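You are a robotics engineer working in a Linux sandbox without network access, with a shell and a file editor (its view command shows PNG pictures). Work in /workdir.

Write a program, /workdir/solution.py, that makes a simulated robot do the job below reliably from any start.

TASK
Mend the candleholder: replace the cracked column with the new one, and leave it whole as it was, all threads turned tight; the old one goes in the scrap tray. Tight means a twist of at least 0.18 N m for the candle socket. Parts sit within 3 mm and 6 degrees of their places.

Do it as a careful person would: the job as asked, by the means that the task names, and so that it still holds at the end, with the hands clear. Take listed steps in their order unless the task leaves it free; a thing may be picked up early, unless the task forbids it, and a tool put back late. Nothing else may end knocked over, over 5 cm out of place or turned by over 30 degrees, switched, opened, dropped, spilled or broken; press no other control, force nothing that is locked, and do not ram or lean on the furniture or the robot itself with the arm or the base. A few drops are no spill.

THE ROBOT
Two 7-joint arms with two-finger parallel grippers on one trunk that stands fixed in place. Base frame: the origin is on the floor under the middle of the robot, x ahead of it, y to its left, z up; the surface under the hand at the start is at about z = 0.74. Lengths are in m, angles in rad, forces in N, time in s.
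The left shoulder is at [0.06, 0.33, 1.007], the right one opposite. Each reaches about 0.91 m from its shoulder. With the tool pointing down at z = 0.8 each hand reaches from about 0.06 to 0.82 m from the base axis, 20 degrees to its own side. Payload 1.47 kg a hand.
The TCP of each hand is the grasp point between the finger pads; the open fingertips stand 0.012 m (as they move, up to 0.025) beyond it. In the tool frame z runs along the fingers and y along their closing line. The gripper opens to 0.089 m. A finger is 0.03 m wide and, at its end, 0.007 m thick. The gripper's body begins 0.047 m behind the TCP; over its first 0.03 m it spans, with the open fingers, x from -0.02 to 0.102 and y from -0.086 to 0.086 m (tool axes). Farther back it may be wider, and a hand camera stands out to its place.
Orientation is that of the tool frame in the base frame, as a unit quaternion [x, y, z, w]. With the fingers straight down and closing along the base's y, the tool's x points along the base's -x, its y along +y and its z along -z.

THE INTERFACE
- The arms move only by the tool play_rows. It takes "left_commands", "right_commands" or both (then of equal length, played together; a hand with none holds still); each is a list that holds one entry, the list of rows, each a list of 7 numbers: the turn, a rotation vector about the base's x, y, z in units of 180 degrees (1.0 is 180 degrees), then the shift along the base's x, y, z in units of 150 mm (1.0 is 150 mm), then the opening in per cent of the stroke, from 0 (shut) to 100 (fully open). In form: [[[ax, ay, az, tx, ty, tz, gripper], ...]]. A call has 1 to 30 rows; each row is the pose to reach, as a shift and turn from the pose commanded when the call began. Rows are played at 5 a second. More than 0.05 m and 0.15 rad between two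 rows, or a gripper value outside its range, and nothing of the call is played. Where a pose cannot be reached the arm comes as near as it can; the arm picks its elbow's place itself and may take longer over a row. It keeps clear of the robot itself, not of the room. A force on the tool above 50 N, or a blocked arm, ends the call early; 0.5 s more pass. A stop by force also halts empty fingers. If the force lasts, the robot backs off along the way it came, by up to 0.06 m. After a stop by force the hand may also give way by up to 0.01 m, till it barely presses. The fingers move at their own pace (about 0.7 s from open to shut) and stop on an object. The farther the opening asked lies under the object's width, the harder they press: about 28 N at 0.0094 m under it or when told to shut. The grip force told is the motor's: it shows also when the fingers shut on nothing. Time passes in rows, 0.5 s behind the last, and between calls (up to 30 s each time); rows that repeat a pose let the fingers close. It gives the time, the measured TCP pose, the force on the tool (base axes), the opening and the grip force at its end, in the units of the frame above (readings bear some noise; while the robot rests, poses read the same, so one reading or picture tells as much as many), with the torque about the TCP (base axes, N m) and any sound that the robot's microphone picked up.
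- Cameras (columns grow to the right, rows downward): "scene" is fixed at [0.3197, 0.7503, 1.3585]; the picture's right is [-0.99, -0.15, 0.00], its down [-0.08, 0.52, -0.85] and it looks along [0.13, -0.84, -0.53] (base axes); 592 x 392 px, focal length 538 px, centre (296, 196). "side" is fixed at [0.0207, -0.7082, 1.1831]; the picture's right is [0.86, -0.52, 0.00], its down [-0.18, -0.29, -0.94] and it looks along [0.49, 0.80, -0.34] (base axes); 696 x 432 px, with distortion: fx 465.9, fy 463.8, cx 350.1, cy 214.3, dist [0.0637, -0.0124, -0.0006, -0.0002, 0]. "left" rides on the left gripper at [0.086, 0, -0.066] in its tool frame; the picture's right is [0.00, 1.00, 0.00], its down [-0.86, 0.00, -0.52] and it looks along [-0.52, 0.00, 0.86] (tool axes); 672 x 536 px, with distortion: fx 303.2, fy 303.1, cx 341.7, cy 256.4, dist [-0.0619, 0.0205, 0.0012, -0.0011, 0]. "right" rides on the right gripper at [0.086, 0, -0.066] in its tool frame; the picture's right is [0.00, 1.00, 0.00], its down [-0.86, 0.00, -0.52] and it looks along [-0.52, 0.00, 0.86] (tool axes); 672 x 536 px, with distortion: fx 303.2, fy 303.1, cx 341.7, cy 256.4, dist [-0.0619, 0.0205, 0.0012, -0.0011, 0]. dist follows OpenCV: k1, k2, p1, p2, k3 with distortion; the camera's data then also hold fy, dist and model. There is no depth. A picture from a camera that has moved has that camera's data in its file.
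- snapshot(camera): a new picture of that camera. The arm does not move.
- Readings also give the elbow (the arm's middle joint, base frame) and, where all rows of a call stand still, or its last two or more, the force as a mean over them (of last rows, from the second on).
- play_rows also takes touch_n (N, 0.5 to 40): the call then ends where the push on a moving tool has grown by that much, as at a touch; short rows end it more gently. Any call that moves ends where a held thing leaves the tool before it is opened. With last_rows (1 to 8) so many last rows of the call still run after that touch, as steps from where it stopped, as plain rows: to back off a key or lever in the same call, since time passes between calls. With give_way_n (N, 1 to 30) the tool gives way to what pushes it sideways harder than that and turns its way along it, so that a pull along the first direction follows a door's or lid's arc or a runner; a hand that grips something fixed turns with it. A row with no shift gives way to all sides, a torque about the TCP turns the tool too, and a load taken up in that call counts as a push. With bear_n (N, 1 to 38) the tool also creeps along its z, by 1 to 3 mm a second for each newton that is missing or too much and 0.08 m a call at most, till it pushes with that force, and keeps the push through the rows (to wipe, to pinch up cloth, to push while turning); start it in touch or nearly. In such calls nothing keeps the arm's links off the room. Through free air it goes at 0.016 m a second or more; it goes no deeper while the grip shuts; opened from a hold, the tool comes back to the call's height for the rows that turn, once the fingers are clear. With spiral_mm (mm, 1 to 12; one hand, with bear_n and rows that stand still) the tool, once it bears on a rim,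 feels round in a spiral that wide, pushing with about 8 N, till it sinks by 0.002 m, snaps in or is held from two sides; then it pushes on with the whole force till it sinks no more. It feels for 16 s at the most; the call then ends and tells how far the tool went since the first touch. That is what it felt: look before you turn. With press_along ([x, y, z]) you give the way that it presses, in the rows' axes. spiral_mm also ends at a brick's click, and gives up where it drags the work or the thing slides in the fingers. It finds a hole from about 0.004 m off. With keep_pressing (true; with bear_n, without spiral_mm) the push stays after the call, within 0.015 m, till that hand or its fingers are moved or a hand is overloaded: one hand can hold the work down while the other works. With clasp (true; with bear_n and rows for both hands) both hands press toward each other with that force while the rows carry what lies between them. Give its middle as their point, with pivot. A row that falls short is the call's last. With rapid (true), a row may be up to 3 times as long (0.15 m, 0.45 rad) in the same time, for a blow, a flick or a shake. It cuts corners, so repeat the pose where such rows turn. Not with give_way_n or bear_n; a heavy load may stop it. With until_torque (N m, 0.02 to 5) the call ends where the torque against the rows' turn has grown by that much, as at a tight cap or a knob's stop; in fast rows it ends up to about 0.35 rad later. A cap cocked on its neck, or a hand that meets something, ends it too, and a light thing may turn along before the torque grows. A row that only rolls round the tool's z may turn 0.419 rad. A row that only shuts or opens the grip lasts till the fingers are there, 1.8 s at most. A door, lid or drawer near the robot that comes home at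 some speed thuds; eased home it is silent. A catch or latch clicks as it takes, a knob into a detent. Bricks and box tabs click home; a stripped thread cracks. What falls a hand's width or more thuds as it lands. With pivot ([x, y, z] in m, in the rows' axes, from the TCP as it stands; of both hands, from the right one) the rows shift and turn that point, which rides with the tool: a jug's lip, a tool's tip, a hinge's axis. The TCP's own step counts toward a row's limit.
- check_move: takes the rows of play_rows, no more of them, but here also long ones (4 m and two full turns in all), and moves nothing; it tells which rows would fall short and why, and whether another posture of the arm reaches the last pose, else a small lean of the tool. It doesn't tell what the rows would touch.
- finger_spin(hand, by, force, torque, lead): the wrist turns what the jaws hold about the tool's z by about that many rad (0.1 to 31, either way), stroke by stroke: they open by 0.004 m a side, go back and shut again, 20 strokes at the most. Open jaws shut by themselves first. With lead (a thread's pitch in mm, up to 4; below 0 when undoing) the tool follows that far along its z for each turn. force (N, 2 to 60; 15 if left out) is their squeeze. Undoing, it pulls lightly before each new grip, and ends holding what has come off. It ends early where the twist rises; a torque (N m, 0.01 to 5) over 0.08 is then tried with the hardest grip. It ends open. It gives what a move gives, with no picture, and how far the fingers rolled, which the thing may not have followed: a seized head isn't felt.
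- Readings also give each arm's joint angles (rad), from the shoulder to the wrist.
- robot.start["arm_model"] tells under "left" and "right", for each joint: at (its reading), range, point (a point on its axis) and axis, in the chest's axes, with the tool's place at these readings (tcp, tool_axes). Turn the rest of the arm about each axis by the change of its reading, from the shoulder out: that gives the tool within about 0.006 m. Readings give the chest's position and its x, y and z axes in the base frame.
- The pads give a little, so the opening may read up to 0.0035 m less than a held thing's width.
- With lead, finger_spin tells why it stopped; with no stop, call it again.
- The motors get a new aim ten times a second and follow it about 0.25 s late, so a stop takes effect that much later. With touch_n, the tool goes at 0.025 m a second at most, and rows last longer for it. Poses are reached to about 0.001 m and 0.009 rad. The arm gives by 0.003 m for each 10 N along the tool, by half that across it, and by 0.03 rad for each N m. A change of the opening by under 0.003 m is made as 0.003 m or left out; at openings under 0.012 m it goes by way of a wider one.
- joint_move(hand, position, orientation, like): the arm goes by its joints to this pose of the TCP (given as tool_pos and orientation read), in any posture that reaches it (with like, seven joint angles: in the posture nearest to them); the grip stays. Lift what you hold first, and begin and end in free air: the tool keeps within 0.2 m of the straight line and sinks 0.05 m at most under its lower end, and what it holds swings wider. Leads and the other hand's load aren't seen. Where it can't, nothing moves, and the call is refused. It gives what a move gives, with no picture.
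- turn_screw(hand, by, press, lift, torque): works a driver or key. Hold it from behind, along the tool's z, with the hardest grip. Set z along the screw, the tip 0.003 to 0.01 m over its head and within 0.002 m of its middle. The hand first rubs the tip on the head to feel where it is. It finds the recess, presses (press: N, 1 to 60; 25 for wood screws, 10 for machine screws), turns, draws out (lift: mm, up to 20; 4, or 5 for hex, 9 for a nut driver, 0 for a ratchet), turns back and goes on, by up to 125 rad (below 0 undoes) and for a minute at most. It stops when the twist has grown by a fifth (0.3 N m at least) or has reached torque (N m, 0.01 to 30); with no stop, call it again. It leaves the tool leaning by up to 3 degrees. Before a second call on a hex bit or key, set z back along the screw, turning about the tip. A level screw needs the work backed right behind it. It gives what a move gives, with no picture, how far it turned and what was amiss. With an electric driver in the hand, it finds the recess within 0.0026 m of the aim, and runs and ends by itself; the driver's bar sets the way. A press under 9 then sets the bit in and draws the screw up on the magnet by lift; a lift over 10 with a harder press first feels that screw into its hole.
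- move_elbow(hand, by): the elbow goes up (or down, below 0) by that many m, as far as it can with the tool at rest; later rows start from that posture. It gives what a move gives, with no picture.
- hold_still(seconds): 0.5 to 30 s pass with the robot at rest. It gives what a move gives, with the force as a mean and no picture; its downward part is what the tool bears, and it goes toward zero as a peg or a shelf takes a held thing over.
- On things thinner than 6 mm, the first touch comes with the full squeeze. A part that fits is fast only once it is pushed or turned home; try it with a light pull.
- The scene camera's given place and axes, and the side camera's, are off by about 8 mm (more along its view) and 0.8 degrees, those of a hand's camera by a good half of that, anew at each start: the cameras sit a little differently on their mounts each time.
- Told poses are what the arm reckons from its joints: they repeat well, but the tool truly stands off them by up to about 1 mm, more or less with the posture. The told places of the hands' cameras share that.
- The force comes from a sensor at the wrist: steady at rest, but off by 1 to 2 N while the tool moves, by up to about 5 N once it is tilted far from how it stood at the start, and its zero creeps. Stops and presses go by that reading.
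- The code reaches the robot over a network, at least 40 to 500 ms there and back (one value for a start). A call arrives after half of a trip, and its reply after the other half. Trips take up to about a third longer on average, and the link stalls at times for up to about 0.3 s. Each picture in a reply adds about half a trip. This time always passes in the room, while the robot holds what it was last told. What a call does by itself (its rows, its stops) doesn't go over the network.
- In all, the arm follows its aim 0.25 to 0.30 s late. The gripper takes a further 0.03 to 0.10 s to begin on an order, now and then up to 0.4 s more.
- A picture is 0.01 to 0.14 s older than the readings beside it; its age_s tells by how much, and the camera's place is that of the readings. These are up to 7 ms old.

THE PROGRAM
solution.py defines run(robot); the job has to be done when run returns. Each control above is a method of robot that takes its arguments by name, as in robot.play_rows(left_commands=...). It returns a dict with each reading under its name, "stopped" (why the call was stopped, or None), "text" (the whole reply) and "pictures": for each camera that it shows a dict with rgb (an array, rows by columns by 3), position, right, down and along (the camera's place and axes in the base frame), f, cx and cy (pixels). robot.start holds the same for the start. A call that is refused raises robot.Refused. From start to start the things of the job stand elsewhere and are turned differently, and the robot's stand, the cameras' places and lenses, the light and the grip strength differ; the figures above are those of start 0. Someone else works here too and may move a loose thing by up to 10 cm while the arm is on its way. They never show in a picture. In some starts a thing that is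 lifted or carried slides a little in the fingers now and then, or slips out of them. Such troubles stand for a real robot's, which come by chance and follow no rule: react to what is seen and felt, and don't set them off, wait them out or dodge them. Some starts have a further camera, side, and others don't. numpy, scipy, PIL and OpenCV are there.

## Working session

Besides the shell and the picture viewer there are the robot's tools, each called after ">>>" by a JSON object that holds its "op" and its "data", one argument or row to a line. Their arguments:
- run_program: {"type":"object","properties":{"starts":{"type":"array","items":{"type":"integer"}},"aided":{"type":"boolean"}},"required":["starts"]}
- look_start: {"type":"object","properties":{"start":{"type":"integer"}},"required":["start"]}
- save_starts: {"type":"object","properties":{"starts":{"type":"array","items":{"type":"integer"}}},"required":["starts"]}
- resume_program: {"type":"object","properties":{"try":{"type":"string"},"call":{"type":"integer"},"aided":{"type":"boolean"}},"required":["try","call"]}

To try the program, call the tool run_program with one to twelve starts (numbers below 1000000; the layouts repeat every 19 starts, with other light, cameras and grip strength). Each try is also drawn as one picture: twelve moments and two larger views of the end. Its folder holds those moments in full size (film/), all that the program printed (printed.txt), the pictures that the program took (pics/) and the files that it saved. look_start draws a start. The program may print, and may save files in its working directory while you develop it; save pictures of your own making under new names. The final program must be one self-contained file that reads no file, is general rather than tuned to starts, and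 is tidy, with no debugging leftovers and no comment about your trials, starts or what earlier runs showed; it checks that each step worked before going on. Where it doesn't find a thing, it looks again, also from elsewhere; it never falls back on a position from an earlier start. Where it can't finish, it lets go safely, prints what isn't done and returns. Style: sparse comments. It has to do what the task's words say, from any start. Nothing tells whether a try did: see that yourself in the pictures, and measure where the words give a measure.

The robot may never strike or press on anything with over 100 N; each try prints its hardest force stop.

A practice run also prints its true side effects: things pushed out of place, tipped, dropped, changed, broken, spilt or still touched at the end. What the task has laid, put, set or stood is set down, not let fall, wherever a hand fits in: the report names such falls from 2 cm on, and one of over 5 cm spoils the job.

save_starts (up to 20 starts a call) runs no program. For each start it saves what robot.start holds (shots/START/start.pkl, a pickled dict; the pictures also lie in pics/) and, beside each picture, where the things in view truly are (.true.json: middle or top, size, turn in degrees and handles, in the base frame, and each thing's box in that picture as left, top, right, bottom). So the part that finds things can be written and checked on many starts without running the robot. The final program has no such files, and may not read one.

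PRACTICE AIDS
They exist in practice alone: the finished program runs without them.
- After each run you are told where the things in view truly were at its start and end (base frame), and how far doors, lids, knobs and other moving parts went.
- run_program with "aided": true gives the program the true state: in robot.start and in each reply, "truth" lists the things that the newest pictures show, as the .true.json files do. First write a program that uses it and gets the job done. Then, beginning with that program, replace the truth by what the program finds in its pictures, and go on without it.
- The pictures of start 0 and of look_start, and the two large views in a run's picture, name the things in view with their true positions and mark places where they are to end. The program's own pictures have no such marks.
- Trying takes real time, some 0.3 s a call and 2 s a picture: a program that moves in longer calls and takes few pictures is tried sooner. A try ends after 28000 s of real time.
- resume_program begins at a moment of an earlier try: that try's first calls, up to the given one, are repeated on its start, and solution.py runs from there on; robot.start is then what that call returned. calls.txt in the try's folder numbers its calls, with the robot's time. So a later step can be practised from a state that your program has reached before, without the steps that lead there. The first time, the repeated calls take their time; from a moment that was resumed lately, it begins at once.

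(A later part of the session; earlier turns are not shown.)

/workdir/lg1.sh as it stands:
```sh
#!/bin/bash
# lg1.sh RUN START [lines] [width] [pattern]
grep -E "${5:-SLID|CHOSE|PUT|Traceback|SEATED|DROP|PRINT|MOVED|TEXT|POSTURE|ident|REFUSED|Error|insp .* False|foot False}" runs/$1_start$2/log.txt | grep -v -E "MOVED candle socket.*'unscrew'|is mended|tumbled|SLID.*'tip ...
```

>>> {"op": "run_program", "data": {
  "starts": [45,46,48,49,50,51],
  "aided": true
}}

```text
start 45: the program ran to its end; ended at 1493 s after 752 calls; force stops 0; side effects: none; picture: runs/025_start45/film.png
truly, at the start (base frame, m): marble foot middle [0.505, 0.253, 0.796], turned -77.0 degrees; new column middle [0.59, -0.052, 0.775], turned 115.0 degrees; brass gallery middle [0.505, 0.253, 0.846], turned -77.0 degrees; beeswax stub middle [0.505, 0.253, 0.889], turned -77.0 degrees; glass chimney middle [0.505, 0.253, 0.902], turned -77.0 degrees; candle socket middle [0.505, 0.253, 0.862], turned -77.0 degrees; cracked column middle [0.505, 0.253, 0.803], turned -77.0 degrees; lamp scrap top [0.53, -0.22, 0.744], turned -90.0 degrees; scrap tray middle [0.53, -0.22, 0.754], turned -90.0 degrees
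truly, at the end (base frame, m): marble foot middle [0.507, 0.254, 0.796], turned -76.0 degrees; new column middle [0.508, 0.253, 0.803], turned -80.0 degrees; brass gallery middle [0.508, 0.255, 0.846], turned -12.0 degrees; beeswax stub middle [0.507, 0.254, 0.889], turned -119.0 degrees; glass chimney middle [0.418, 0.198, 0.769], turned 23.0 degrees; candle socket middle [0.507, 0.254, 0.862], turned 4.0 degrees; cracked column middle [0.533, -0.22, 0.779], turned -75.0 degrees
The candle socket took a twist of 0.31 N m.
Stopped: too many mishaps with the chimney. Not done:
t 1493.4 calls 752 pics 143 cpu 89

start 46: the program ran to its end; ended at 1326 s after 617 calls; force stops 0; side effects: none; picture: runs/025_start46/film.png
truly, at the start (base frame, m): marble foot middle [0.539, 0.045, 0.796], turned -117.0 degrees; new column middle [0.35, -0.089, 0.775], turned 76.0 degrees; brass gallery middle [0.539, 0.045, 0.846], turned -117.0 degrees; beeswax stub middle [0.539, 0.045, 0.889], turned -117.0 degrees; glass chimney middle [0.539, 0.045, 0.902], turned -117.0 degrees; candle socket middle [0.539, 0.045, 0.862], turned -117.0 degrees; cracked column middle [0.539, 0.045, 0.803], turned -117.0 degrees; lamp scrap top [0.43, -0.27, 0.744], turned -90.0 degrees; scrap tray middle [0.43, -0.27, 0.754], turned -90.0 degrees
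truly, at the end (base frame, m): marble foot middle [0.539, 0.043, 0.796], turned -117.0 degrees; new column middle [0.54, 0.043, 0.803], turned -34.0 degrees; brass gallery middle [0.539, 0.044, 0.846], turned -14.0 degrees; beeswax stub middle [0.539, 0.043, 0.889], turned 129.0 degrees; glass chimney middle [0.538, 0.044, 0.902], turned -175.0 degrees; candle socket middle [0.539, 0.043, 0.862], turned 39.0 degrees; cracked column middle [0.432, -0.263, 0.779], turned 77.0 degrees; lamp scrap top [0.43, -0.27, 0.744], turned -90.0 degrees; scrap tray middle [0.43, -0.27, 0.754], turned -90.0 degrees
The candle socket took a twist of 0.40 N m.
The candleholder is mended.
t 1326.0 calls 617 pics 132 cpu 100

start 48: the program ran to its end; ended at 693 s after 375 calls; force stops 0; side effects: lamp socket on the floor; picture: runs/025_start48/film.png
truly, at the start (base frame, m): marble foot middle [0.559, 0.351, 0.796], turned -122.0 degrees; new column middle [0.554, 0.167, 0.775], turned 120.0 degrees; brass gallery middle [0.559, 0.351, 0.846], turned -122.0 degrees; beeswax stub middle [0.559, 0.351, 0.889], turned -122.0 degrees; glass chimney middle [0.559, 0.351, 0.902], turned -122.0 degrees; candle socket middle [0.559, 0.351, 0.862], turned -122.0 degrees; cracked column middle [0.559, 0.351, 0.803], turned -122.0 degrees; lamp scrap top [0.458, -0.006, 0.744], turned 37.0 degrees; scrap tray middle [0.458, -0.006, 0.754], turned 37.0 degrees
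truly, at the end (base frame, m): 
Stopped: the candle socket is not to be seen within reach. Not done:
t 693.1 calls 375 pics 80 cpu 49

start 49: the program ran to its end; ended at 1614 s after 734 calls; force stops 0; side effects: lamp chimney on the floor; picture: runs/025_start49/film.png
truly, at the start (base frame, m): marble foot middle [0.517, 0.031, 0.796], turned -102.0 degrees; new column middle [0.399, -0.058, 0.775], turned -121.0 degrees; brass gallery middle [0.517, 0.031, 0.846], turned -102.0 degrees; beeswax stub middle [0.517, 0.031, 0.889], turned -102.0 degrees; glass chimney middle [0.517, 0.031, 0.902], turned -102.0 degrees; candle socket middle [0.517, 0.031, 0.862], turned -102.0 degrees; cracked column middle [0.517, 0.031, 0.803], turned -102.0 degrees; lamp scrap top [0.43, -0.27, 0.744], turned -90.0 degrees; scrap tray middle [0.43, -0.27, 0.754], turned -90.0 degrees
truly, at the end (base frame, m): marble foot middle [0.518, 0.03, 0.796], turned -102.0 degrees; new column middle [0.518, 0.03, 0.803], turned 47.0 degrees; brass gallery middle [0.518, 0.03, 0.846], turned -124.0 degrees; beeswax stub middle [0.518, 0.03, 0.889], turned 89.0 degrees; glass chimney middle [0.747, -0.037, 0.03], turned -82.0 degrees; candle socket middle [0.518, 0.03, 0.862], turned -37.0 degrees; cracked column middle [0.433, -0.267, 0.779], turned -150.0 degrees; lamp scrap top [0.43, -0.27, 0.744], turned -90.0 degrees; scrap tray middle [0.43, -0.27, 0.754], turned -90.0 degrees
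The candle socket took a twist of 0.38 N m.
Stopped: the chimney is not to be seen within reach. Not done:
t 1613.7 calls 734 pics 161 cpu 462

start 50: the program ran to its end; ended at 814 s after 349 calls; force stops 0; side effects: none; picture: runs/025_start50/film.png
truly, at the start (base frame, m): marble foot middle [0.38, 0.071, 0.796], turned -101.0 degrees; new column middle [0.495, 0.193, 0.775], turned 73.0 degrees; brass gallery middle [0.38, 0.071, 0.846], turned -101.0 degrees; beeswax stub middle [0.38, 0.071, 0.889], turned -101.0 degrees; glass chimney middle [0.38, 0.071, 0.902], turned -101.0 degrees; candle socket middle [0.38, 0.071, 0.862], turned -101.0 degrees; cracked column middle [0.38, 0.071, 0.803], turned -101.0 degrees; lamp scrap top [0.38, -0.22, 0.744], turned -90.0 degrees; scrap tray middle [0.38, -0.22, 0.754], turned -90.0 degrees
truly, at the end (base frame, m): marble foot middle [0.38, 0.07, 0.796], turned -100.0 degrees; new column middle [0.379, 0.069, 0.803], turned 18.0 degrees; brass gallery middle [0.342, -0.168, 0.776], turned -41.0 degrees; beeswax stub middle [0.256, -0.048, 0.77], turned -101.0 degrees; glass chimney middle [0.305, 0.226, 0.8], turned -101.0 degrees; candle socket middle [0.528, -0.016, 0.76], turned -177.0 degrees; cracked column middle [0.38, -0.228, 0.779], turned -95.0 degrees; lamp scrap top [0.38, -0.22, 0.744], turned -90.0 degrees; scrap tray middle [0.38, -0.22, 0.754], turned -90.0 degrees
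Stopped: the gallery is not to be seen within reach. Not done:
t 814.2 calls 349 pics 90 cpu 103

start 51: the program ran to its end; ended at 1417 s after 675 calls; force stops 0; side effects: none; picture: runs/025_start51/film.png
truly, at the start (base frame, m): marble foot middle [0.434, 0.159, 0.796], turned -134.0 degrees; new column middle [0.587, 0.261, 0.775], turned 143.0 degrees; brass gallery middle [0.434, 0.159, 0.846], turned -134.0 degrees; beeswax stub middle [0.434, 0.159, 0.889], turned -134.0 degrees; glass chimney middle [0.434, 0.159, 0.902], turned -134.0 degrees; candle socket middle [0.434, 0.159, 0.862], turned -134.0 degrees; cracked column middle [0.434, 0.159, 0.803], turned -134.0 degrees; lamp scrap top [0.492, -0.027, 0.744], turned 124.0 degrees; scrap tray middle [0.492, -0.027, 0.754], turned 124.0 degrees
truly, at the end (base frame, m): marble foot middle [0.452, 0.147, 0.796], turned -157.0 degrees; new column middle [0.452, 0.147, 0.803], turned -62.0 degrees; brass gallery middle [0.452, 0.147, 0.846], turned 149.0 degrees; beeswax stub middle [0.452, 0.146, 0.889], turned 107.0 degrees; glass chimney middle [0.453, 0.147, 0.902], turned 39.0 degrees; candle socket middle [0.452, 0.147, 0.862], turned 74.0 degrees; cracked column middle [0.496, -0.028, 0.779], turned -130.0 degrees; lamp scrap top [0.492, -0.027, 0.744], turned 124.0 degrees
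The candle socket took a twist of 0.34 N m.
The candleholder is mended.
t 1416.5 calls 675 pics 139 cpu 102
```

```bash
cd /workdir; echo == 45; ./lg1.sh 025 45 300 150 'DROP|ident|PRINT|TEXT|CHOSE|MOVED' | sed -n '/DROP chimney/,$p' | head -14; echo == 48; ./lg1.sh 025 48 300 150 | sed -n '/DROP candle socket/,$p' | head -12; echo == 49; ./lg1.sh 025 49 300 150 'DROP|PRINT|TEXT' | head -16;  ./lg1.sh 025 49 300 150 | sed -n '/DROP chimney/,$p' | head -14; echo == 50; ./lg1.sh 025 50 300 150 | sed -n '/DROP gallery/,$p' | head -8; echo == 51; ./lg1.sh 025 51 300 160 'DROP|PRINT|TEXT|MOVED marble' | head -24
```

```text
== 45
555 1049.8 DROP chimney [0.412, 0.133, 0.895] -> [0.418, 0.198, 0.77] tilt 97 off foot 0.107
566 1088.5 ident chimney True (([0.42, 0.2 , 0.77]), ([ 0.11, 0.99, -0.12]), ([1.8, 0.3, 0.5])) true tilt 97 120
575 1115.9 PRINT Trouble with the chimney: the fingers did not get round it.
586 1142.4 PRINT Trouble with the chimney: the fingers did not get round it.
595 1162.8 PRINT Trouble with the chimney: the fingers did not get round it.
604 1183.1 PRINT Trouble with the chimney: the fingers did not get round it.
611 1197.1 PRINT Trouble with the chimney: the fingers did not get round it.
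618 1207.9 PRINT Trouble with the chimney: the fingers did not get round it.
628 1229.1 PRINT Trouble with the chimney: the fingers did not get round it.
635 1242.0 PRINT Trouble with the chimney: the fingers did not get round it.
646 1266.9 PRINT Trouble with the chimney: the fingers did not get round it.
655 1287.8 PRINT Trouble with the chimney: the fingers did not get round it.
664 1308.8 PRINT Trouble with the chimney: the fingers did not get round it.
670 1319.1 PRINT Trouble with the chimney: the fingers did not get round it.
== 48
347 633.0 DROP candle socket [0.479, 0.385, 0.867] -> [0.903, 0.161, 0.026] tilt 157 off foot 0.394
374 684.7 ident candle socket False False true tilt 157 79
374 684.7 PRINT Stopped: the candle socket is not to be seen within reach. Not done: fit the candle socket; fit the candle; fit the chimney
== 49
109 194.7 TEXT [stopped in row 8 (left hand): the held thing left the tool] [park, carry, travel]
110 195.9 PRINT Trouble with the candle socket: it is not in the fingers.
224 411.2 DROP new column [0.43, -0.035, 0.857] -> [0.432, 0.061, 0.765] tilt 105 off foot 0.090
334 634.3 DROP gallery [0.49, -0.068, 0.846] -> [0.428, -0.116, 0.748] tilt 0 off foot 0.171
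369 691.9 TEXT [stopped in row 4 (left hand): the held thing left the tool] [fetch, pick, shift]
370 693.1 PRINT Trouble with the gallery: it is not in the fingers.
438 803.6 DROP candle socket [0.431, 0.114, 0.823] -> [0.432, 0.116, 0.754] tilt 90 off foot 0.121
570 1031.2 PRINT The candle socket took a twist of 0.38 N m.
591 1068.0 DROP candle [0.47, -0.084, 0.844] -> [0.465, -0.088, 0.751] tilt 91 off foot 0.130
683 1226.4 DROP chimney [0.522, 0.13, 0.926] -> [0.307, 0.071, 0.045] tilt 87 off foot 0.215
733 1606.9 PRINT Stopped: the chimney is not to be seen within reach. Not done: fit the chimney
734 1613.7 TEXT [left hand out of reach, approached as far as the arm can: row 2 (row 2: the arm is stretched; short by 0.021 m and 0.0 rad)] [finish,
683 1226.4 DROP chimney [0.522, 0.13, 0.926] -> [0.307, 0.071, 0.045] tilt 87 off foot 0.215
684 1227.8 MOVED glass chimney [0.307, 0.071, 0.045] -> [0.507, 0.172, 0.03] 19.0 tilt 97 hand [0.5213, 0.1315, 0.9996] [find, go]
685 1229.3 MOVED glass chimney [0.507, 0.172, 0.03] -> [0.664, 0.119, 0.03] -35.0 tilt 97 hand [0.5213, 0.1316, 0.9995] [find, jaws]
686 1234.5 MOVED glass chimney [0.664, 0.119, 0.03] -> [0.747, -0.037, 0.03] -82.0 tilt 97 hand [0.5216, 0.1308, 1.05] [find, nearby, overfly]
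711 1481.3 ident chimney False False true tilt 97 151
718 1525.0 ident chimney False False true tilt 97 154
726 1571.7 ident chimney False False true tilt 97 157
733 1606.9 ident chimney False False true tilt 97 160
733 1606.9 PRINT Stopped: the chimney is not to be seen within reach. Not done: fit the chimney
734 1613.7 TEXT [left hand out of reach, approached as far as the arm can: row 2 (row 2: the arm is stretched; short by 0.021 m and 0.0 rad)] [finish,
== 50
259 566.7 DROP gallery [0.379, -0.118, 0.838] -> [0.342, -0.168, 0.776] tilt 0 off foot 0.240
274 597.8 ident gallery False False true tilt 0 57
283 622.3 ident gallery False False true tilt 0 61
292 645.9 ident gallery False False true tilt 0 65
301 670.0 ident gallery False False true tilt 0 69
312 698.4 ident gallery False False true tilt 0 74
319 719.6 ident gallery False False true tilt 0 77
326 739.3 ident gallery False False true tilt 0 80
== 51
153 317.5 DROP new column [0.376, 0.019, 0.845] -> [0.381, 0.063, 0.765] tilt 105 off foot 0.107
248 532.5 DROP gallery [0.351, 0.232, 0.823] -> [0.381, 0.254, 0.748] tilt 0 off foot 0.112
299 632.1 TEXT [the left tool went since the first touch: [-0.0013, 0.001, -0.0139], stopped in row 5 (left hand): it sank and bears again, or is held from two 
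317 664.4 DROP candle socket [0.354, 0.069, 0.859] -> [0.36, 0.078, 0.755] tilt 90 off foot 0.107
390 804.2 TEXT [the left tool went since the first touch: [-0.0016, 0.0013, -0.0062], stopped in row 5 (left hand): it sank and bears again, or is held from two
397 818.1 MOVED marble foot [0.434, 0.156, 0.796] -> [0.439, 0.153, 0.797] -139.0 tilt 0 hand [0.4402, 0.1549, 0.8896] [assemble, assemble, screw_on, roll]
403 831.2 MOVED marble foot [0.439, 0.153, 0.796] -> [0.443, 0.15, 0.797] -146.0 tilt 0 hand [0.4449, 0.1517, 0.8893] [assemble, assemble, screw_on, roll]
418 860.2 MOVED marble foot [0.444, 0.15, 0.796] -> [0.449, 0.146, 0.797] -156.0 tilt 1 hand [0.4502, 0.148, 0.8879] [assemble, assemble, screw_on, roll]
435 890.8 PRINT The candle socket took a twist of 0.34 N m.
455 926.9 DROP candle [0.548, 0.121, 0.88] -> [0.548, 0.138, 0.751] tilt 91 off foot 0.096
532 1074.5 PRINT Trouble with the chimney: it is not where it was.
579 1183.8 DROP chimney [0.576, 0.259, 0.895] -> [0.573, 0.223, 0.77] tilt 97 off foot 0.143
599 1246.0 PRINT Trouble with the chimney: the fingers did not get round it.
607 1265.0 PRINT Trouble with the chimney: the fingers did not get round it.
```

```bash
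cd /workdir && ls && cat build.sh && wc -l src/* && cat src/a_head.py src/b_things.py
```

```text
build.sh
cal.pkl
dev.py
dv.py
e1.py
e2.py
e3.py
e4.py
ed.py
lg.sh
lg1.sh
lib0.py
mont.py
o1.txt
o2.txt
ov.py
pics
prof0.pkl
runs
sheet.py
shots
solution.py
src
src_bak1
start0
t1.py
t10.py
t11.py
t12.py
t2.py
t20.py
t21.py
t22.py
t23.py
t24.py
t25.py
t26.py
t27.py
t28.py
t29.py
t3.py
t30.py
t31.py
t32.py
t33.py
t34.py
t35.py
t36.py
t37.py
t38.py
t4.py
t5.py
t6.py
t7.py
t8.py
t9.py
v
x1.py
x2.py
x3.py
x4.py
x5.py
x6.py
#!/bin/bash
# build.sh [final | experiment.py]
cd /workdir
cat src/a_head.py src/b_things.py src/c_view.py src/d_arm.py src/e_bench.py src/f_job.py > solution.py
[ "$1" = final ] || cat src/z_debug.py $1 >> solution.py
python -c "import ast;ast.parse(open('solution.py').read())"; wc -l solution.py
   71 src/a_head.py
  126 src/a_vis.py
  141 src/b_things.py
  234 src/c_view.py
  135 src/d_arm.py
  281 src/e_bench.py
  414 src/f_job.py
  448 src/old_e_job.py
  126 src/old_vis.py
   78 src/z_debug.py
 2054 total
"""Mends the candleholder: takes it apart, swaps the column and builds it up again."""
import contextlib
import copy
import itertools

import cv2
import numpy as np
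from scipy import ndimage
from scipy.optimize import least_squares
from scipy.spatial.transform import Rotation as Rot

TABLE = 0.74
UP = np.array([0.0, 0.0, 1.0])
DOWN = Rot.from_quat([0, 1, 0, 0])
STROKE, REACH = 0.089, 0.68
TRAY_HALF, TRAY_FLOOR, TRAY_RIM = 0.0625, TABLE + 0.004, TABLE + 0.028
THREAD, LEAD, SWEEP = 0.005, 0.00125 / (2 * np.pi), 4.5
TIGHT = 0.22
LEAN, LEAN_BACK, SIDEWAYS = 0.55, -1.22, 1.4
PLAIN = 0.18
CELL = 0.004
GRID = np.stack(np.meshgrid(np.arange(0.08, 0.92, CELL), np.arange(-0.56, 0.8, CELL), indexing='ij'), -1)
BODY = [np.array([[-0.022, -0.086, -0.13], [0.112, 0.086, -0.045]]),
        np.array([[-0.055, -0.086, -0.32], [0.06, 0.086, -0.075]])]
SLIDING = np.diag([0.01, 0.01, 0, 0, 0, 0.15])[[0, 1, 5]]
ROCKING = np.diag([0.002, 0.002, 0.002, 0.05, 0.05, 0])[:5]


class Mishap(Exception):
    """A step went wrong and can be tried again."""


class Stuck(Exception):
    """The job can't be finished."""


def unit(v):
    return v / np.maximum(np.linalg.norm(v, axis=-1, keepdims=True), 1e-12)


def distance(a, b):
    return np.linalg.norm(np.asarray(a)[..., :2] - np.asarray(b)[..., :2], axis=-1)


def wrap(angle):
    return (angle + np.pi) % (2 * np.pi) - np.pi


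def bearing(v):
    return np.arctan2(v[1], v[0])


def heading(angle):
    return np.stack([np.cos(angle), np.sin(angle), np.zeros_like(angle)], -1)


def facing(yaw, pitch=0.0):
    """The tool's orientation; with pitch above zero the fingers lean toward the heading."""
    return Rot.from_euler('ZY', [yaw, -pitch]) * DOWN


def fingertip(opening):
    """How far the fingers reach beyond the TCP."""
    return np.sqrt(0.055 ** 2 - (0.0355 - (STROKE - opening) / 2) ** 2) - 0.03


def level(xy, z):
    xy = np.asarray(xy)[..., :2]
    return np.concatenate([xy, np.full(xy.shape[:-1] + (1,), z)], -1)


class Solid:
    """A turned thing: its profile as (radius, height) in mm, the range of its tint, and its pose."""

    def __init__(self, name, profile, tint=None, seat=0):
        self.name, self.tint, self.seat = name, tint, TABLE + seat / 1000
        self.profile = np.array(profile) / 1000
        self.radius, self.height = self.profile.max(0)
        self.backdrop = tint and max(PLAIN, 0.75 * tint[0])
        self.base, self.axis = None, UP

    @property
    def middle(self):
        return self.base + self.axis * self.height / 2

    @property
    def tilt(self):
        return np.arccos(np.clip(self.axis[2], -1, 1))

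    @property
    def bottom(self):
        return self.base[2] - self.support(-self.axis[2])

    @property
    def top(self):
        return self.base[2] + self.support(self.axis[2])

    def support(self, cosine):
        return np.max(self.profile @ [np.sqrt(max(1 - cosine ** 2, 0)), cosine])

    def at(self, base, axis=UP):
        other = copy.copy(self)
        other.base, other.axis = np.array(base, float), unit(np.array(axis, float))
        return other

    def moved(self, shift, turn=(0, 0, 0)):
        axis = Rot.from_rotvec(turn).apply(self.axis)
        return self.at(self.middle + shift - axis * self.height / 2, axis)

    def resting(self, xy, axis=UP, floor=TABLE):
        other = self.at(level(xy, floor) - axis * self.height / 2, axis)
        return other.moved(UP * (floor - other.bottom))

    def lying_tilt(self):
        return min(np.radians(np.arange(70, 111)), key=lambda t: self.support(-np.cos(t)) + np.cos(t) * self.height / 2)

    def hoops(self, grow=0.0, count=16):
        first = unit(np.cross(self.axis, [0.6, 0.7, 0.4]))
        circle = heading(np.linspace(0, 2 * np.pi, count, endpoint=False))[:, :2] @ [first, np.cross(self.axis, first)]
        radii, heights = self.profile.T
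        heights = heights + grow * np.linspace(-1, 1, len(heights))
        return self.base + heights[:, None, None] * self.axis + (radii + grow)[:, None, None] * circle

    def contour(self, eye, step=0.002):
        """Points on the silhouette as seen from the eye, and its direction there."""
        height = (eye - self.base) @ self.axis
        out = eye - self.base - height * self.axis + 1e-7 * np.cross(self.axis, [0.6, 0.7, 0.4])
        frame = np.array([unit(out), np.cross(self.axis, unit(out)), self.axis])
        far = np.linalg.norm(out)
        r, z = np.vstack([[0, self.profile[0, 1]], self.profile, [0, self.height]]).T
        cos = (r[:-1] * np.diff(z) + np.diff(r) * (height - z[:-1])) / (far * np.maximum(np.diff(z), 1e-9))
        path = np.column_stack([np.repeat(r, 2)[1:-1], np.repeat(z, 2)[1:-1], np.repeat(np.arccos(np.clip(cos, -1, 1)), 2)])
        d = np.diff(path, axis=0)
        length = np.sqrt(d[:, 0] ** 2 + d[:, 1] ** 2 + (path[1:, 0] * d[:, 2]) ** 2)
        length[::2] *= np.abs(cos) < 1
        run = np.r_[0, np.cumsum(length + 1e-12)]
        stations = np.arange(step / 2, run[-1], step)
        here, ahead = ([np.interp(s, run, column) for column in path.T] for s in (stations, stations + 1e-6))
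        here, ahead = (np.column_stack([pr * np.cos(pa), pr * np.sin(pa), pz]) for pr, pz, pa in (here, ahead))
        span = np.linspace(-1, 1, 81) * max(0.08, self.height)
        sight = here[:, None] + unit([far, 0, height] - here)[:, None] * span[:, None]
        wall = np.interp(sight[..., 2], z[1:-1], r[1:-1], 0, 0)
        keep = ~np.any(np.hypot(sight[..., 0], sight[..., 1]) < wall - 0.00015, 1)
        points, tangent = here[keep], unit(ahead - here)[keep]
        return (np.vstack([points, points * [1, -1, 1]]) @ frame + self.base,
                np.vstack([tangent, tangent * [-1, 1, -1]]) @ frame)


class Foot(Solid):
    """The marble foot, which is measured by its bright upper rim."""

    def contour(self, eye, step=0.002):
        radius, height = self.profile[1]
        angles = np.arange(0, 2 * np.pi, step / radius)
        return self.base + UP * height + radius * heading(angles), heading(angles + np.pi / 2)


class Part(Solid):
    """A part to handle. Heights over its bottom, in mm: hold for the TCP while it stands, waist for the pads while
    it lies, and mark for a small spot, with its radius, that tells its ends apart. Gap is the opening to take it;
    slack is how far it may have slid in the fingers and still be told from one that stops on a rim."""

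    def __init__(self, name, profile, tint, seat, hold, waist, gap, slack, mark=None):
        super().__init__(name, profile, tint, seat)
        self.hold, self.waist, self.gap, self.slack = np.array([hold, waist, gap, slack]) / 1000
        self.mark = mark and np.array(mark) / 1000

    @property
    def upright(self):
        return self.tilt < 0.5

    def attitudes(self):
        tilt = self.lying_tilt()
        return [UP, -UP, *(np.sin(tilt) * heading(np.arange(0, 2 * np.pi, np.pi / 12)) + np.cos(tilt) * UP)]

    def grip_place(self, yaw, pitch):
        """Where the TCP goes to take the part as it rests."""
        if self.upright:
            return self.base + UP * self.hold
        waist = self.base + self.axis * (self.waist if self.tilt < 2.5 else min(self.waist, 0.025))
        across = heading(yaw + np.pi / 2)
        waist = waist + (self.middle - waist) @ across * across
        depth = min(0.016, (waist[2] - self.bottom - 0.002 - 0.015 * abs(np.sin(pitch))) / np.cos(pitch))
        return waist - facing(yaw, pitch).apply([0, 0, fingertip(2 * self.radius) - depth])

    def landing_pitch(self):
        """For a load, the hand's pitch that sets it upright if the hand can lean so far, or else lays it flat."""
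        upright, lying = np.arctan2(-self.axis[0], -self.axis[2]), self.lying_tilt()
        for pitch in wrap(upright + np.array([0, lying, -lying])):
            if abs(self.axis[1]) < 0.5 and LEAN_BACK - 0.2 < pitch < LEAN + 0.05:
                return max(pitch, LEAN_BACK) if abs(pitch) > 0.1 else 0.0
        return 0.0


def envelope(name, things):
    """One solid round things that stand on the same axis."""
    heights = np.arange(0, max(thing.seat + thing.height for thing in things) - TABLE + 1e-6, 0.002)
    radii = np.max([np.interp(heights + TABLE - thing.seat, *thing.profile.T[::-1], 0, 0) for thing in things], 0)
    profile = cv2.approxPolyDP((1000 * np.column_stack([radii, heights])).astype(np.float32), 0.8, False)
    return Solid(name, profile[:, 0].astype(float), (0.12, 4))


FOOT = [(56, 0), (56.3, 16), (52, 20)]
ROD = [(24, 0), (17, 8), (4, 8.5), (4, 93)]
COLUMN = [(16.2, 0), (21.1, 5.9), (25, 13.2), (27.4, 24.3), (26.4, 34.9), (21.5, 48.7), (15.8, 61.6), (17.4, 70)]
GALLERY = [(28.3, 0), (29.5, 4), (30.7, 17)]
SOCKET = [(11.5, 0), (13.1, 3), (8, 7.5), (8, 11), (12.4, 12.2), (14.8, 22), (14.7, 37), (15.1, 40)]
CANDLE = [(9.1, 0), (11.1, 4), (10.6, 56.8), (2, 60)]
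CHIMNEY = [(25.2, 0), (25, 12), (27.8, 22), (30.8, 33), (31.8, 45), (30.7, 60), (26.3, 78), (23.4, 92), (22.2, 105),
           (23, 120)]
```

```bash
cd /workdir && cat src/c_view.py src/d_arm.py
```

```text
class View:
    """A hand camera's picture, with the camera's place corrected by the measured error of its mount."""

    def __init__(self, picture, mount, hand):
        told = np.column_stack([picture[k] for k in ('right', 'down', 'along')])
        self.told = np.array(picture['position'], float), Rot.from_matrix(told).as_matrix()
        self.focal = np.array([picture['f'], picture.get('fy', picture['f'])], float)
        self.centre = np.array([picture['cx'], picture['cy']], float)
        self.dist = np.array(picture.get('dist', np.zeros(5)), float)
        self.hand = hand
        self.set_mount(mount)
        self.measure_colours(np.asarray(picture['rgb'], np.float32))

    def set_mount(self, mount):
        place, axes = self.told
        self.eye = place + axes @ mount[:3]
        self.axes = axes @ Rot.from_rotvec(mount[3:]).as_matrix()

    def measure_colours(self, rgb):
        """Tint and warmth are zero on the blue table, in light and shade, and in the tray; warmth is linear."""
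        red, green, blue = cv2.split(cv2.GaussianBlur(rgb, (0, 0), 0.7))
        ratio = np.log((red + 4) / (blue + 4))
        lit = blue > min(45, np.median(blue))
        table = np.percentile(ratio[lit], 12)
        for _ in range(4):
            plain = lit & (np.abs(ratio - table) < 0.1)
            table = np.median(ratio[plain])
        redness = (red + 4) * (blue + 4) / (green + 4) ** 2
        self.red = redness > 1.25 * np.median(redness[plain])
        backdrop = ndimage.binary_opening(self.red & (red > 25), np.ones((7, 7)))
        self.tint = np.where(backdrop, 0, ratio - table)
        self.warmth = np.where(backdrop, 0, (red + 4) * np.exp(-table) - blue - 4) / (np.median(blue[plain]) + 4)

    def project(self, points):
        c = (points - self.eye) @ self.axes
        n = c[..., :2] / np.maximum(c[..., 2:], 0.25 * np.hypot(c[..., :1], c[..., 1:2]) + 1e-6)
        x, y = n[..., 0], n[..., 1]
        k1, k2, p1, p2, k3 = self.dist
        r2 = np.minimum(x * x + y * y, 3.0)
        radial = 1 + r2 * (k1 + r2 * (k2 + r2 * k3))
        u = x * radial + 2 * p1 * x * y + p2 * (r2 + 2 * x * x)
        v = y * radial + p1 * (r2 + 2 * y * y) + 2 * p2 * x * y
        return np.stack([u, v], -1) * self.focal + self.centre

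    def screen(self, things, grow=0.003):
        """Leaves the hand, the picture's border and these things out of what is measured."""
        self.open = np.zeros(self.tint.shape, np.uint8)
        self.open[4:-55, 4:-4] = 1
        hoops = [thing.hoops(grow) for thing in things]
        for corners in self.hand + [np.vstack(pair) for h in hoops for pair in zip(h, h[1:])]:
            if np.any((corners - self.eye) @ self.axes[:, 2] > 0):
                cv2.fillConvexPoly(self.open, cv2.convexHull(self.project(corners).astype(np.int32)), 0)

    def shows(self, px):
        return lookup(self.open, px) > 0

    def outline(self, thing, step=0.002):
        """The thing's contour: its points, their pixels and the outward normals there."""
        points, tangent = thing.contour(self.eye, step)
        px = self.project(points)
        return points, px, unit(self.project(points + 1e-4 * tangent) - px)[:, ::-1] * [-1, 1]

    def edges(self, thing, reach):
        """Contour points of the thing for which an edge is seen nearby, with that edge and its normal."""
        points, px, normal = self.outline(thing)
        t = np.arange(-reach - 2, reach + 2.01, 0.5)
        line = px[:, None] + normal[:, None] * t[:, None]
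        values = sum(sample(self.warmth, line + normal[:, None, ::-1] * [-s, s]) for s in (-1.2, 0, 1.2)) / 3
        fall, t = values[:, :-4] - values[:, 4:], t[2:-2]
        best = 1 + np.argmax((fall * np.exp(-0.5 * (t / reach) ** 2))[:, 1:-1], 1)
        a, b, c = (fall[np.arange(len(px)), best + k] for k in (-1, 0, 1))
        offset = t[best] + 0.5 * np.clip(0.5 * (a - c) / np.minimum(a - 2 * b + c, -1e-6), -1, 1)
        edge = px + normal * offset[:, None]
        good = self.shows(px) & self.shows(edge) & (b > min(0.4 * thing.tint[0], 0.07))
        if not isinstance(thing, Foot):
            good &= sample(self.tint, edge + 5 * normal) < min(thing.backdrop, 1.5 * thing.tint[0])
        return points[good], edge[good], normal[good]

    def agreement(self, thing, least=0.7, shifts=np.zeros(2)):
        """The share of the contour, shifted by so many pixels, with the thing's colour within and table without."""
        _, px, normal = self.outline(thing, 0.003)
        px = px + shifts[..., None, :]
        seen = self.shows(px)
        within, beyond = lookup(self.tint, px - 3 * normal), lookup(self.tint, px + 4 * normal)
        step = np.clip((within - beyond) / thing.tint[0], 0, 1) * (within < thing.tint[1]) * (beyond < thing.backdrop)
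        return (step * seen).sum(-1) / np.maximum(seen.sum(-1), max(least * len(normal), 1))

    def marked(self, part):
        """How much the place of the part's mark stands out from its surroundings."""
        spot = part.base + part.axis * part.mark[0]
        size = 2 * int(2 * part.mark[1] * self.focal[0] / np.linalg.norm(spot - self.eye)) + 3
        tint = np.clip(50 + 100 * self.tint, 0, 255).astype(np.uint8)
        contrast = cv2.blur(cv2.absdiff(tint, cv2.medianBlur(tint, size)), (size // 3, size // 3)) / 100
        px = self.project(spot) + np.mgrid[-2:3, -2:3].reshape(2, -1).T
        return np.max(lookup(contrast, px) * self.shows(px))


def lookup(image, px):
    at = np.clip(np.rint(px).astype(int), 0, np.array(image.shape[::-1]) - 1)
    return image[at[..., 1], at[..., 0]]


def sample(image, px):
    return ndimage.map_coordinates(image, [px[..., 1], px[..., 0]], order=1, mode='nearest')


def fit(views, thing, freedom=SLIDING, reaches=(6, 3, 2, 2)):
    """Moves the thing onto its edges; each row of freedom is a likely shift and turn."""
    start, amounts = thing, np.zeros(len(freedom))
    for reach in reaches:
        slopes, misses = [], []
        for view in views:
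            points, edge, normal = view.edges(thing, reach)
            px = view.project(points)
            motion = freedom[:, None, :3] + np.cross(freedom[:, None, 3:], points - thing.middle)
            slopes.append(((view.project(points + 1e-3 * motion) - px) * normal).sum(-1).T / 1e-3)
            misses.append(((edge - px) * normal).sum(-1))
        slope = np.vstack(slopes)
        if len(slope) < 8:
            break
        miss = np.concatenate(misses) + slope @ amounts
        for _ in range(4):
            weight = 0.5 / (1 + ((miss - slope @ amounts) / (0.3 * reach)) ** 2)
            amounts = np.linalg.solve(slope.T * weight @ slope + np.eye(len(freedom)), slope.T * weight @ miss)
        thing = start.moved(*np.split(amounts @ freedom, 2))
    return thing


def agreement(views, thing, least=0.7):
    return np.mean([view.agreement(thing, least) for view in views])


def search(views, thing, near, radius, axes=(UP,), floor=TABLE):
    """The best place on the floor for the thing within the radius, in any of these attitudes, and its agreement."""
    cells = GRID[::3, ::3].reshape(-1, 2)
    cells = cells[distance(cells, near) < radius]
    around = level(cells, TABLE)[:, None] + (max(thing.radius, thing.height / 2) + 0.02) * heading(np.arange(0, 6.2, 0.4))
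    likely = np.zeros(len(cells), bool)
    for view in views:
        px = view.project(level(cells, TABLE + min(thing.radius, thing.height / 2)))
        tint = lookup(view.tint, px)
        alone = np.mean(lookup(view.tint, view.project(around)) < thing.backdrop, 1) > 0.35
        likely |= view.shows(px) & (tint > thing.tint[0]) & (tint < thing.tint[1]) & alone
    steps = level(np.mgrid[-8:9, -8:9].reshape(2, -1).T * 0.0022, 0)
    found = []
    for seed, axis in itertools.product(np.unique(np.round(cells[likely] / 0.024), axis=0) * 0.024, axes):
        guess = thing.resting(seed, axis, floor)
        scores = sum(view.agreement(guess, 0.7, view.project(guess.middle + steps) - view.project(guess.middle))
                     for view in views)
        found.append((scores.max(), guess.moved(steps[scores.argmax()])))
    found = [fit(views, guess) for _, guess in sorted(found, key=lambda f: -f[0])[:5 + len(axes) // 3]]
    return max(((guess, agreement(views, guess)) for guess in found), key=lambda f: f[1], default=(None, 0.0))


def right_way_round(views, part):
    """The part as found or end for end, whichever its outline and mark speak for."""
    axis = part.axis * [-1, -1, 1] if abs(part.axis[2]) < 0.5 else -part.axis
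    twin = fit(views, part.resting(part.middle, axis, part.bottom))

    def merit(guess):
        mark = 0 if part.mark is None else max(view.marked(guess) for view in views)
        return agreement(views, guess) + mark

    return max(part, twin, key=merit)


def search_tray(view):
    """The tray's middle and turn, or None."""
    px = view.project(level(GRID, TRAY_RIM))
    seen = view.shows(px).astype(np.float32)
    red = seen * lookup(view.red, px)
    window = np.moveaxis(np.mgrid[-30:31, -30:31], 0, -1) * CELL

    def share(votes, band):
        band = band.astype(np.float32)
        return cv2.filter2D(votes, -1, band) / np.maximum(cv2.filter2D(seen, -1, band), 0.3 * band.sum())

    best = (0.75, None)
    for yaw in np.arange(0, np.pi / 2, 0.08):
        out = np.abs(window @ heading(np.array([yaw, yaw + np.pi / 2]))[:, :2].T).max(-1) - TRAY_HALF
        score = share(red, (out < 0) & (out > -0.02)) * share(seen - red, (out > 0) & (out < 0.02))
        if score.max() > best[0]:
            best = score.max(), (GRID.reshape(-1, 2)[score.argmax()], yaw)
    return best[1]


class Camera:
    """Learns how a hand camera sits on its mount, from sets of views of one standing thing."""

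    def __init__(self):
        self.mount = np.zeros(6)
        self.sets, self.places = [], []

    def calibrate(self, views, thing, screens):
        """The thing at its measured place, or None where the views don't agree on one."""
        views = [view for view in views[:-2] if view.shows(view.project(thing.middle))] + views[-2:]
        x = np.concatenate([self.mount] + self.places + [thing.base[:2]])
        for reach in (6, 3, 2) if self.sets else (20, 14, 8, 4, 2, 2):
            marks = []
            for view in views:
                view.set_mount(x[:6])
                view.screen([s.at(level(x[-2:], s.base[2])) for s in screens])
                points, edge, normal = view.edges(thing, reach)
                if len(points) > 25:
                    marks.append((view, points - level(thing.base, 0), edge, normal))
                elif view in views[-2:]:
                    return None
            x = least_squares(self.misses, x, args=(self.sets + [marks],), loss='soft_l1', f_scale=0.3, x_scale=1e-3).x
            thing = thing.at(level(x[-2:], thing.base[2]), thing.axis)
        if max(np.median(np.abs(self.miss(x[:6], x[-2:], *mark))) for mark in marks[-2:]) > 0.8:
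            return None
        self.mount, self.places = x[:6], list(x[6:].reshape(-1, 2))
        self.sets.append(marks)
        return thing

    @staticmethod
    def miss(mount, place, view, offsets, edge, normal):
        view.set_mount(mount)
        return ((view.project(offsets + level(place, 0)) - edge) * normal).sum(1)

    def misses(self, x, sets):
        found = [self.miss(x[:6], place, *mark) for place, marks in zip(x[6:].reshape(-1, 2), sets) for mark in marks]
        return np.concatenate(found + [x[:3] / 0.02, x[3:6] / 0.03])


def hand_boxes(opening):
    """The corners of boxes round the fingers and their links, in the tool frame."""
    half, tip = opening / 2, fingertip(opening)
    boxes = [(half - 0.001, half + 0.01, tip + 0.002, tip - 0.06), (half, half + 0.02, tip - 0.012, tip - 0.06),
             (half, half + 0.045, tip - 0.04, -0.06)]
    return [np.array([[x, side * y, z] for x in (-0.018, 0.018) for y in box[:2] for z in box[2:]])
            for side in (-1, 1) for box in boxes]


class Arm:
    """One arm. A pose is x, y, z, yaw and pitch; the load is kept in the tool frame."""

    def __init__(self, robot, side):
        self.robot, self.side = robot, side
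        self.sense = 1 if side == 'left' else -1
        self.shoulder = np.array([0.06, 0.33 * self.sense])
        self.camera = Camera()
        self.grip, self.lean = 100.0, 0.0
        self.load = None
        self.read(robot.start)

    def read(self, reply):
        self.place = np.array(reply[self.side + '_tool_pos'])
        self.turn = Rot.from_quat(reply[self.side + '_orientation'])
        self.width = reply[self.side + '_gripper_width']
        self.force = reply[self.side + '_ft_force'][2]
        self.torque = reply[self.side + '_ft_torque'][2]
        joints = reply[self.side + '_joint angles']
        self.wrist, self.bent = joints[6], abs(joints[2]) > 1.6 or abs(joints[4]) > 0.7
        _, across, along = self.turn.as_matrix().T
        self.yaw = bearing(across) - np.pi / 2
        self.pitch = np.arctan2(along @ heading(self.yaw), -along[2])

    @property
    def pose(self):
        return np.array([*self.place, self.yaw, self.pitch])

    @property
    def held(self):
        return self.load.at(self.place + self.turn.apply(self.load.base), self.turn.apply(self.load.axis))

    @property
    def drop(self):
        return self.place[2] - self.held.bottom

    @property
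    def hang(self):
        """The drop to allow for, as the load may slide."""
        return max(self.drop, self.load.height + 0.005)

    def in_hand(self, part):
        back = self.turn.inv()
        return part.at(back.apply(part.base - self.place), back.apply(part.axis))

    def reaches(self, xy):
        return 0.15 < distance(xy, self.shoulder) < REACH

    def azimuth(self, xy):
        return bearing(xy[:2] - self.shoulder)

    def wrist_at(self, xy, yaw):
        return wrap(self.sense * (yaw - self.azimuth(xy)) - np.pi)

    def yaw_for(self, xy, wrist):
        return self.azimuth(xy) + self.sense * (wrist + np.pi)

    def yaws(self):
        """All ways to turn the hand, the most comfortable first."""
        return self.sense * np.pi / 2 + np.radians(sorted(range(-165, 181, 15), key=abs))

    def unwound(self, xy, yaw):
        """The yaw, give or take full turns, that the wrist reaches without passing its limit."""
        likely = self.yaw + wrap(self.azimuth(xy) - self.azimuth(self.place))
        likely += self.sense * (self.wrist_at(xy, yaw) - self.wrist)
        return likely + wrap(yaw - likely)

    def play(self, rows, **options):
        """Plays rows of turn and shift, and tells whether they were stopped."""
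        rows = [[*map(float, row[:3] / np.pi), *map(float, row[3:] / 0.15), self.grip] for row in np.array(rows)]
        reply = self.robot.play_rows(**{self.side + '_commands': [rows]}, **options)
        self.read(reply)
        if self.load and self.width < 0.012:
            self.load = None
            self.jaws(0.022)
            raise Mishap('it is not in the fingers')
        return reply['stopped'] is not None

    def follow(self, stations, pace=0.035, **options):
        yaw, self.lean = self.yaw, stations[-1][4]
        while len(stations):
            poses = [np.array([*self.place, yaw + wrap(self.yaw - yaw), self.pitch])]
            for station in stations:
                step = station - poses[-1]
                count = int(max(np.linalg.norm(step[:3]) / pace, np.linalg.norm(step[3:]) / 0.125)) + 1
                poses += list(np.linspace(poses[-1], station, count + 1)[1:])
            poses, stations = poses[1:24], poses[24:]
            rows = [np.r_[(facing(*pose[3:]) * self.turn.inv()).as_rotvec(), pose[:3] - self.place] for pose in poses]
            if self.play(rows if stations else rows + rows[-1:], **options):
                return True
            yaw = poses[-1][3]
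        return False

    def go(self, place, pace=0.035, **options):
        return self.follow([np.array([*place, self.yaw, self.lean])], pace, **options)

    def shift(self, step, pace=0.035, **options):
        count = min(int(np.linalg.norm(step) / pace) + 1, 30)
        return self.play(np.linspace(np.zeros(6), np.r_[0, 0, 0, step], count + 1)[1:], **options)

    def settle(self, place):
        for _ in range(3):
            if np.linalg.norm(self.place - place) < 0.0005:
                break
            self.go(place)

    def roll(self, angle, pace=0.4, **options):
        count = int(np.ceil(abs(angle) / pace - 1e-9)) or 1
        return self.play(np.linspace(np.zeros(6), [0, 0, angle, 0, 0, 0], count + 1)[1:], **options)

    def roll_to(self, wrist):
        self.roll(self.sense * (wrist - self.wrist))

    def unbend(self):
        """Brings the elbow back over the line from the shoulder to the hand, which has to be in free air."""
        like = [-self.sense * self.azimuth(self.place), 0, 0, 2, 0, 1, self.wrist_at(self.place, self.yaw)]
        self.read(self.robot.joint_move(hand=self.side, position=self.place.tolist(), like=[*map(float, like)],
                                        orientation=facing(self.yaw).as_quat().tolist()))

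    def jaws(self, opening):
        self.grip = 100 * float(np.clip(opening / STROKE, 0, 1))
        self.play(np.zeros((2, 6)))

    def release(self):
        self.load = None
        self.jaws(self.width + 0.018)
        self.shift(UP * 0.065)

    def look(self, screens=()):
        picture = self.robot.snapshot(camera=self.side)['pictures'][self.side]
        view = View(picture, self.camera.mount, [self.place + self.turn.apply(box) for box in hand_boxes(self.width)])
        view.screen(screens)
        return view
```

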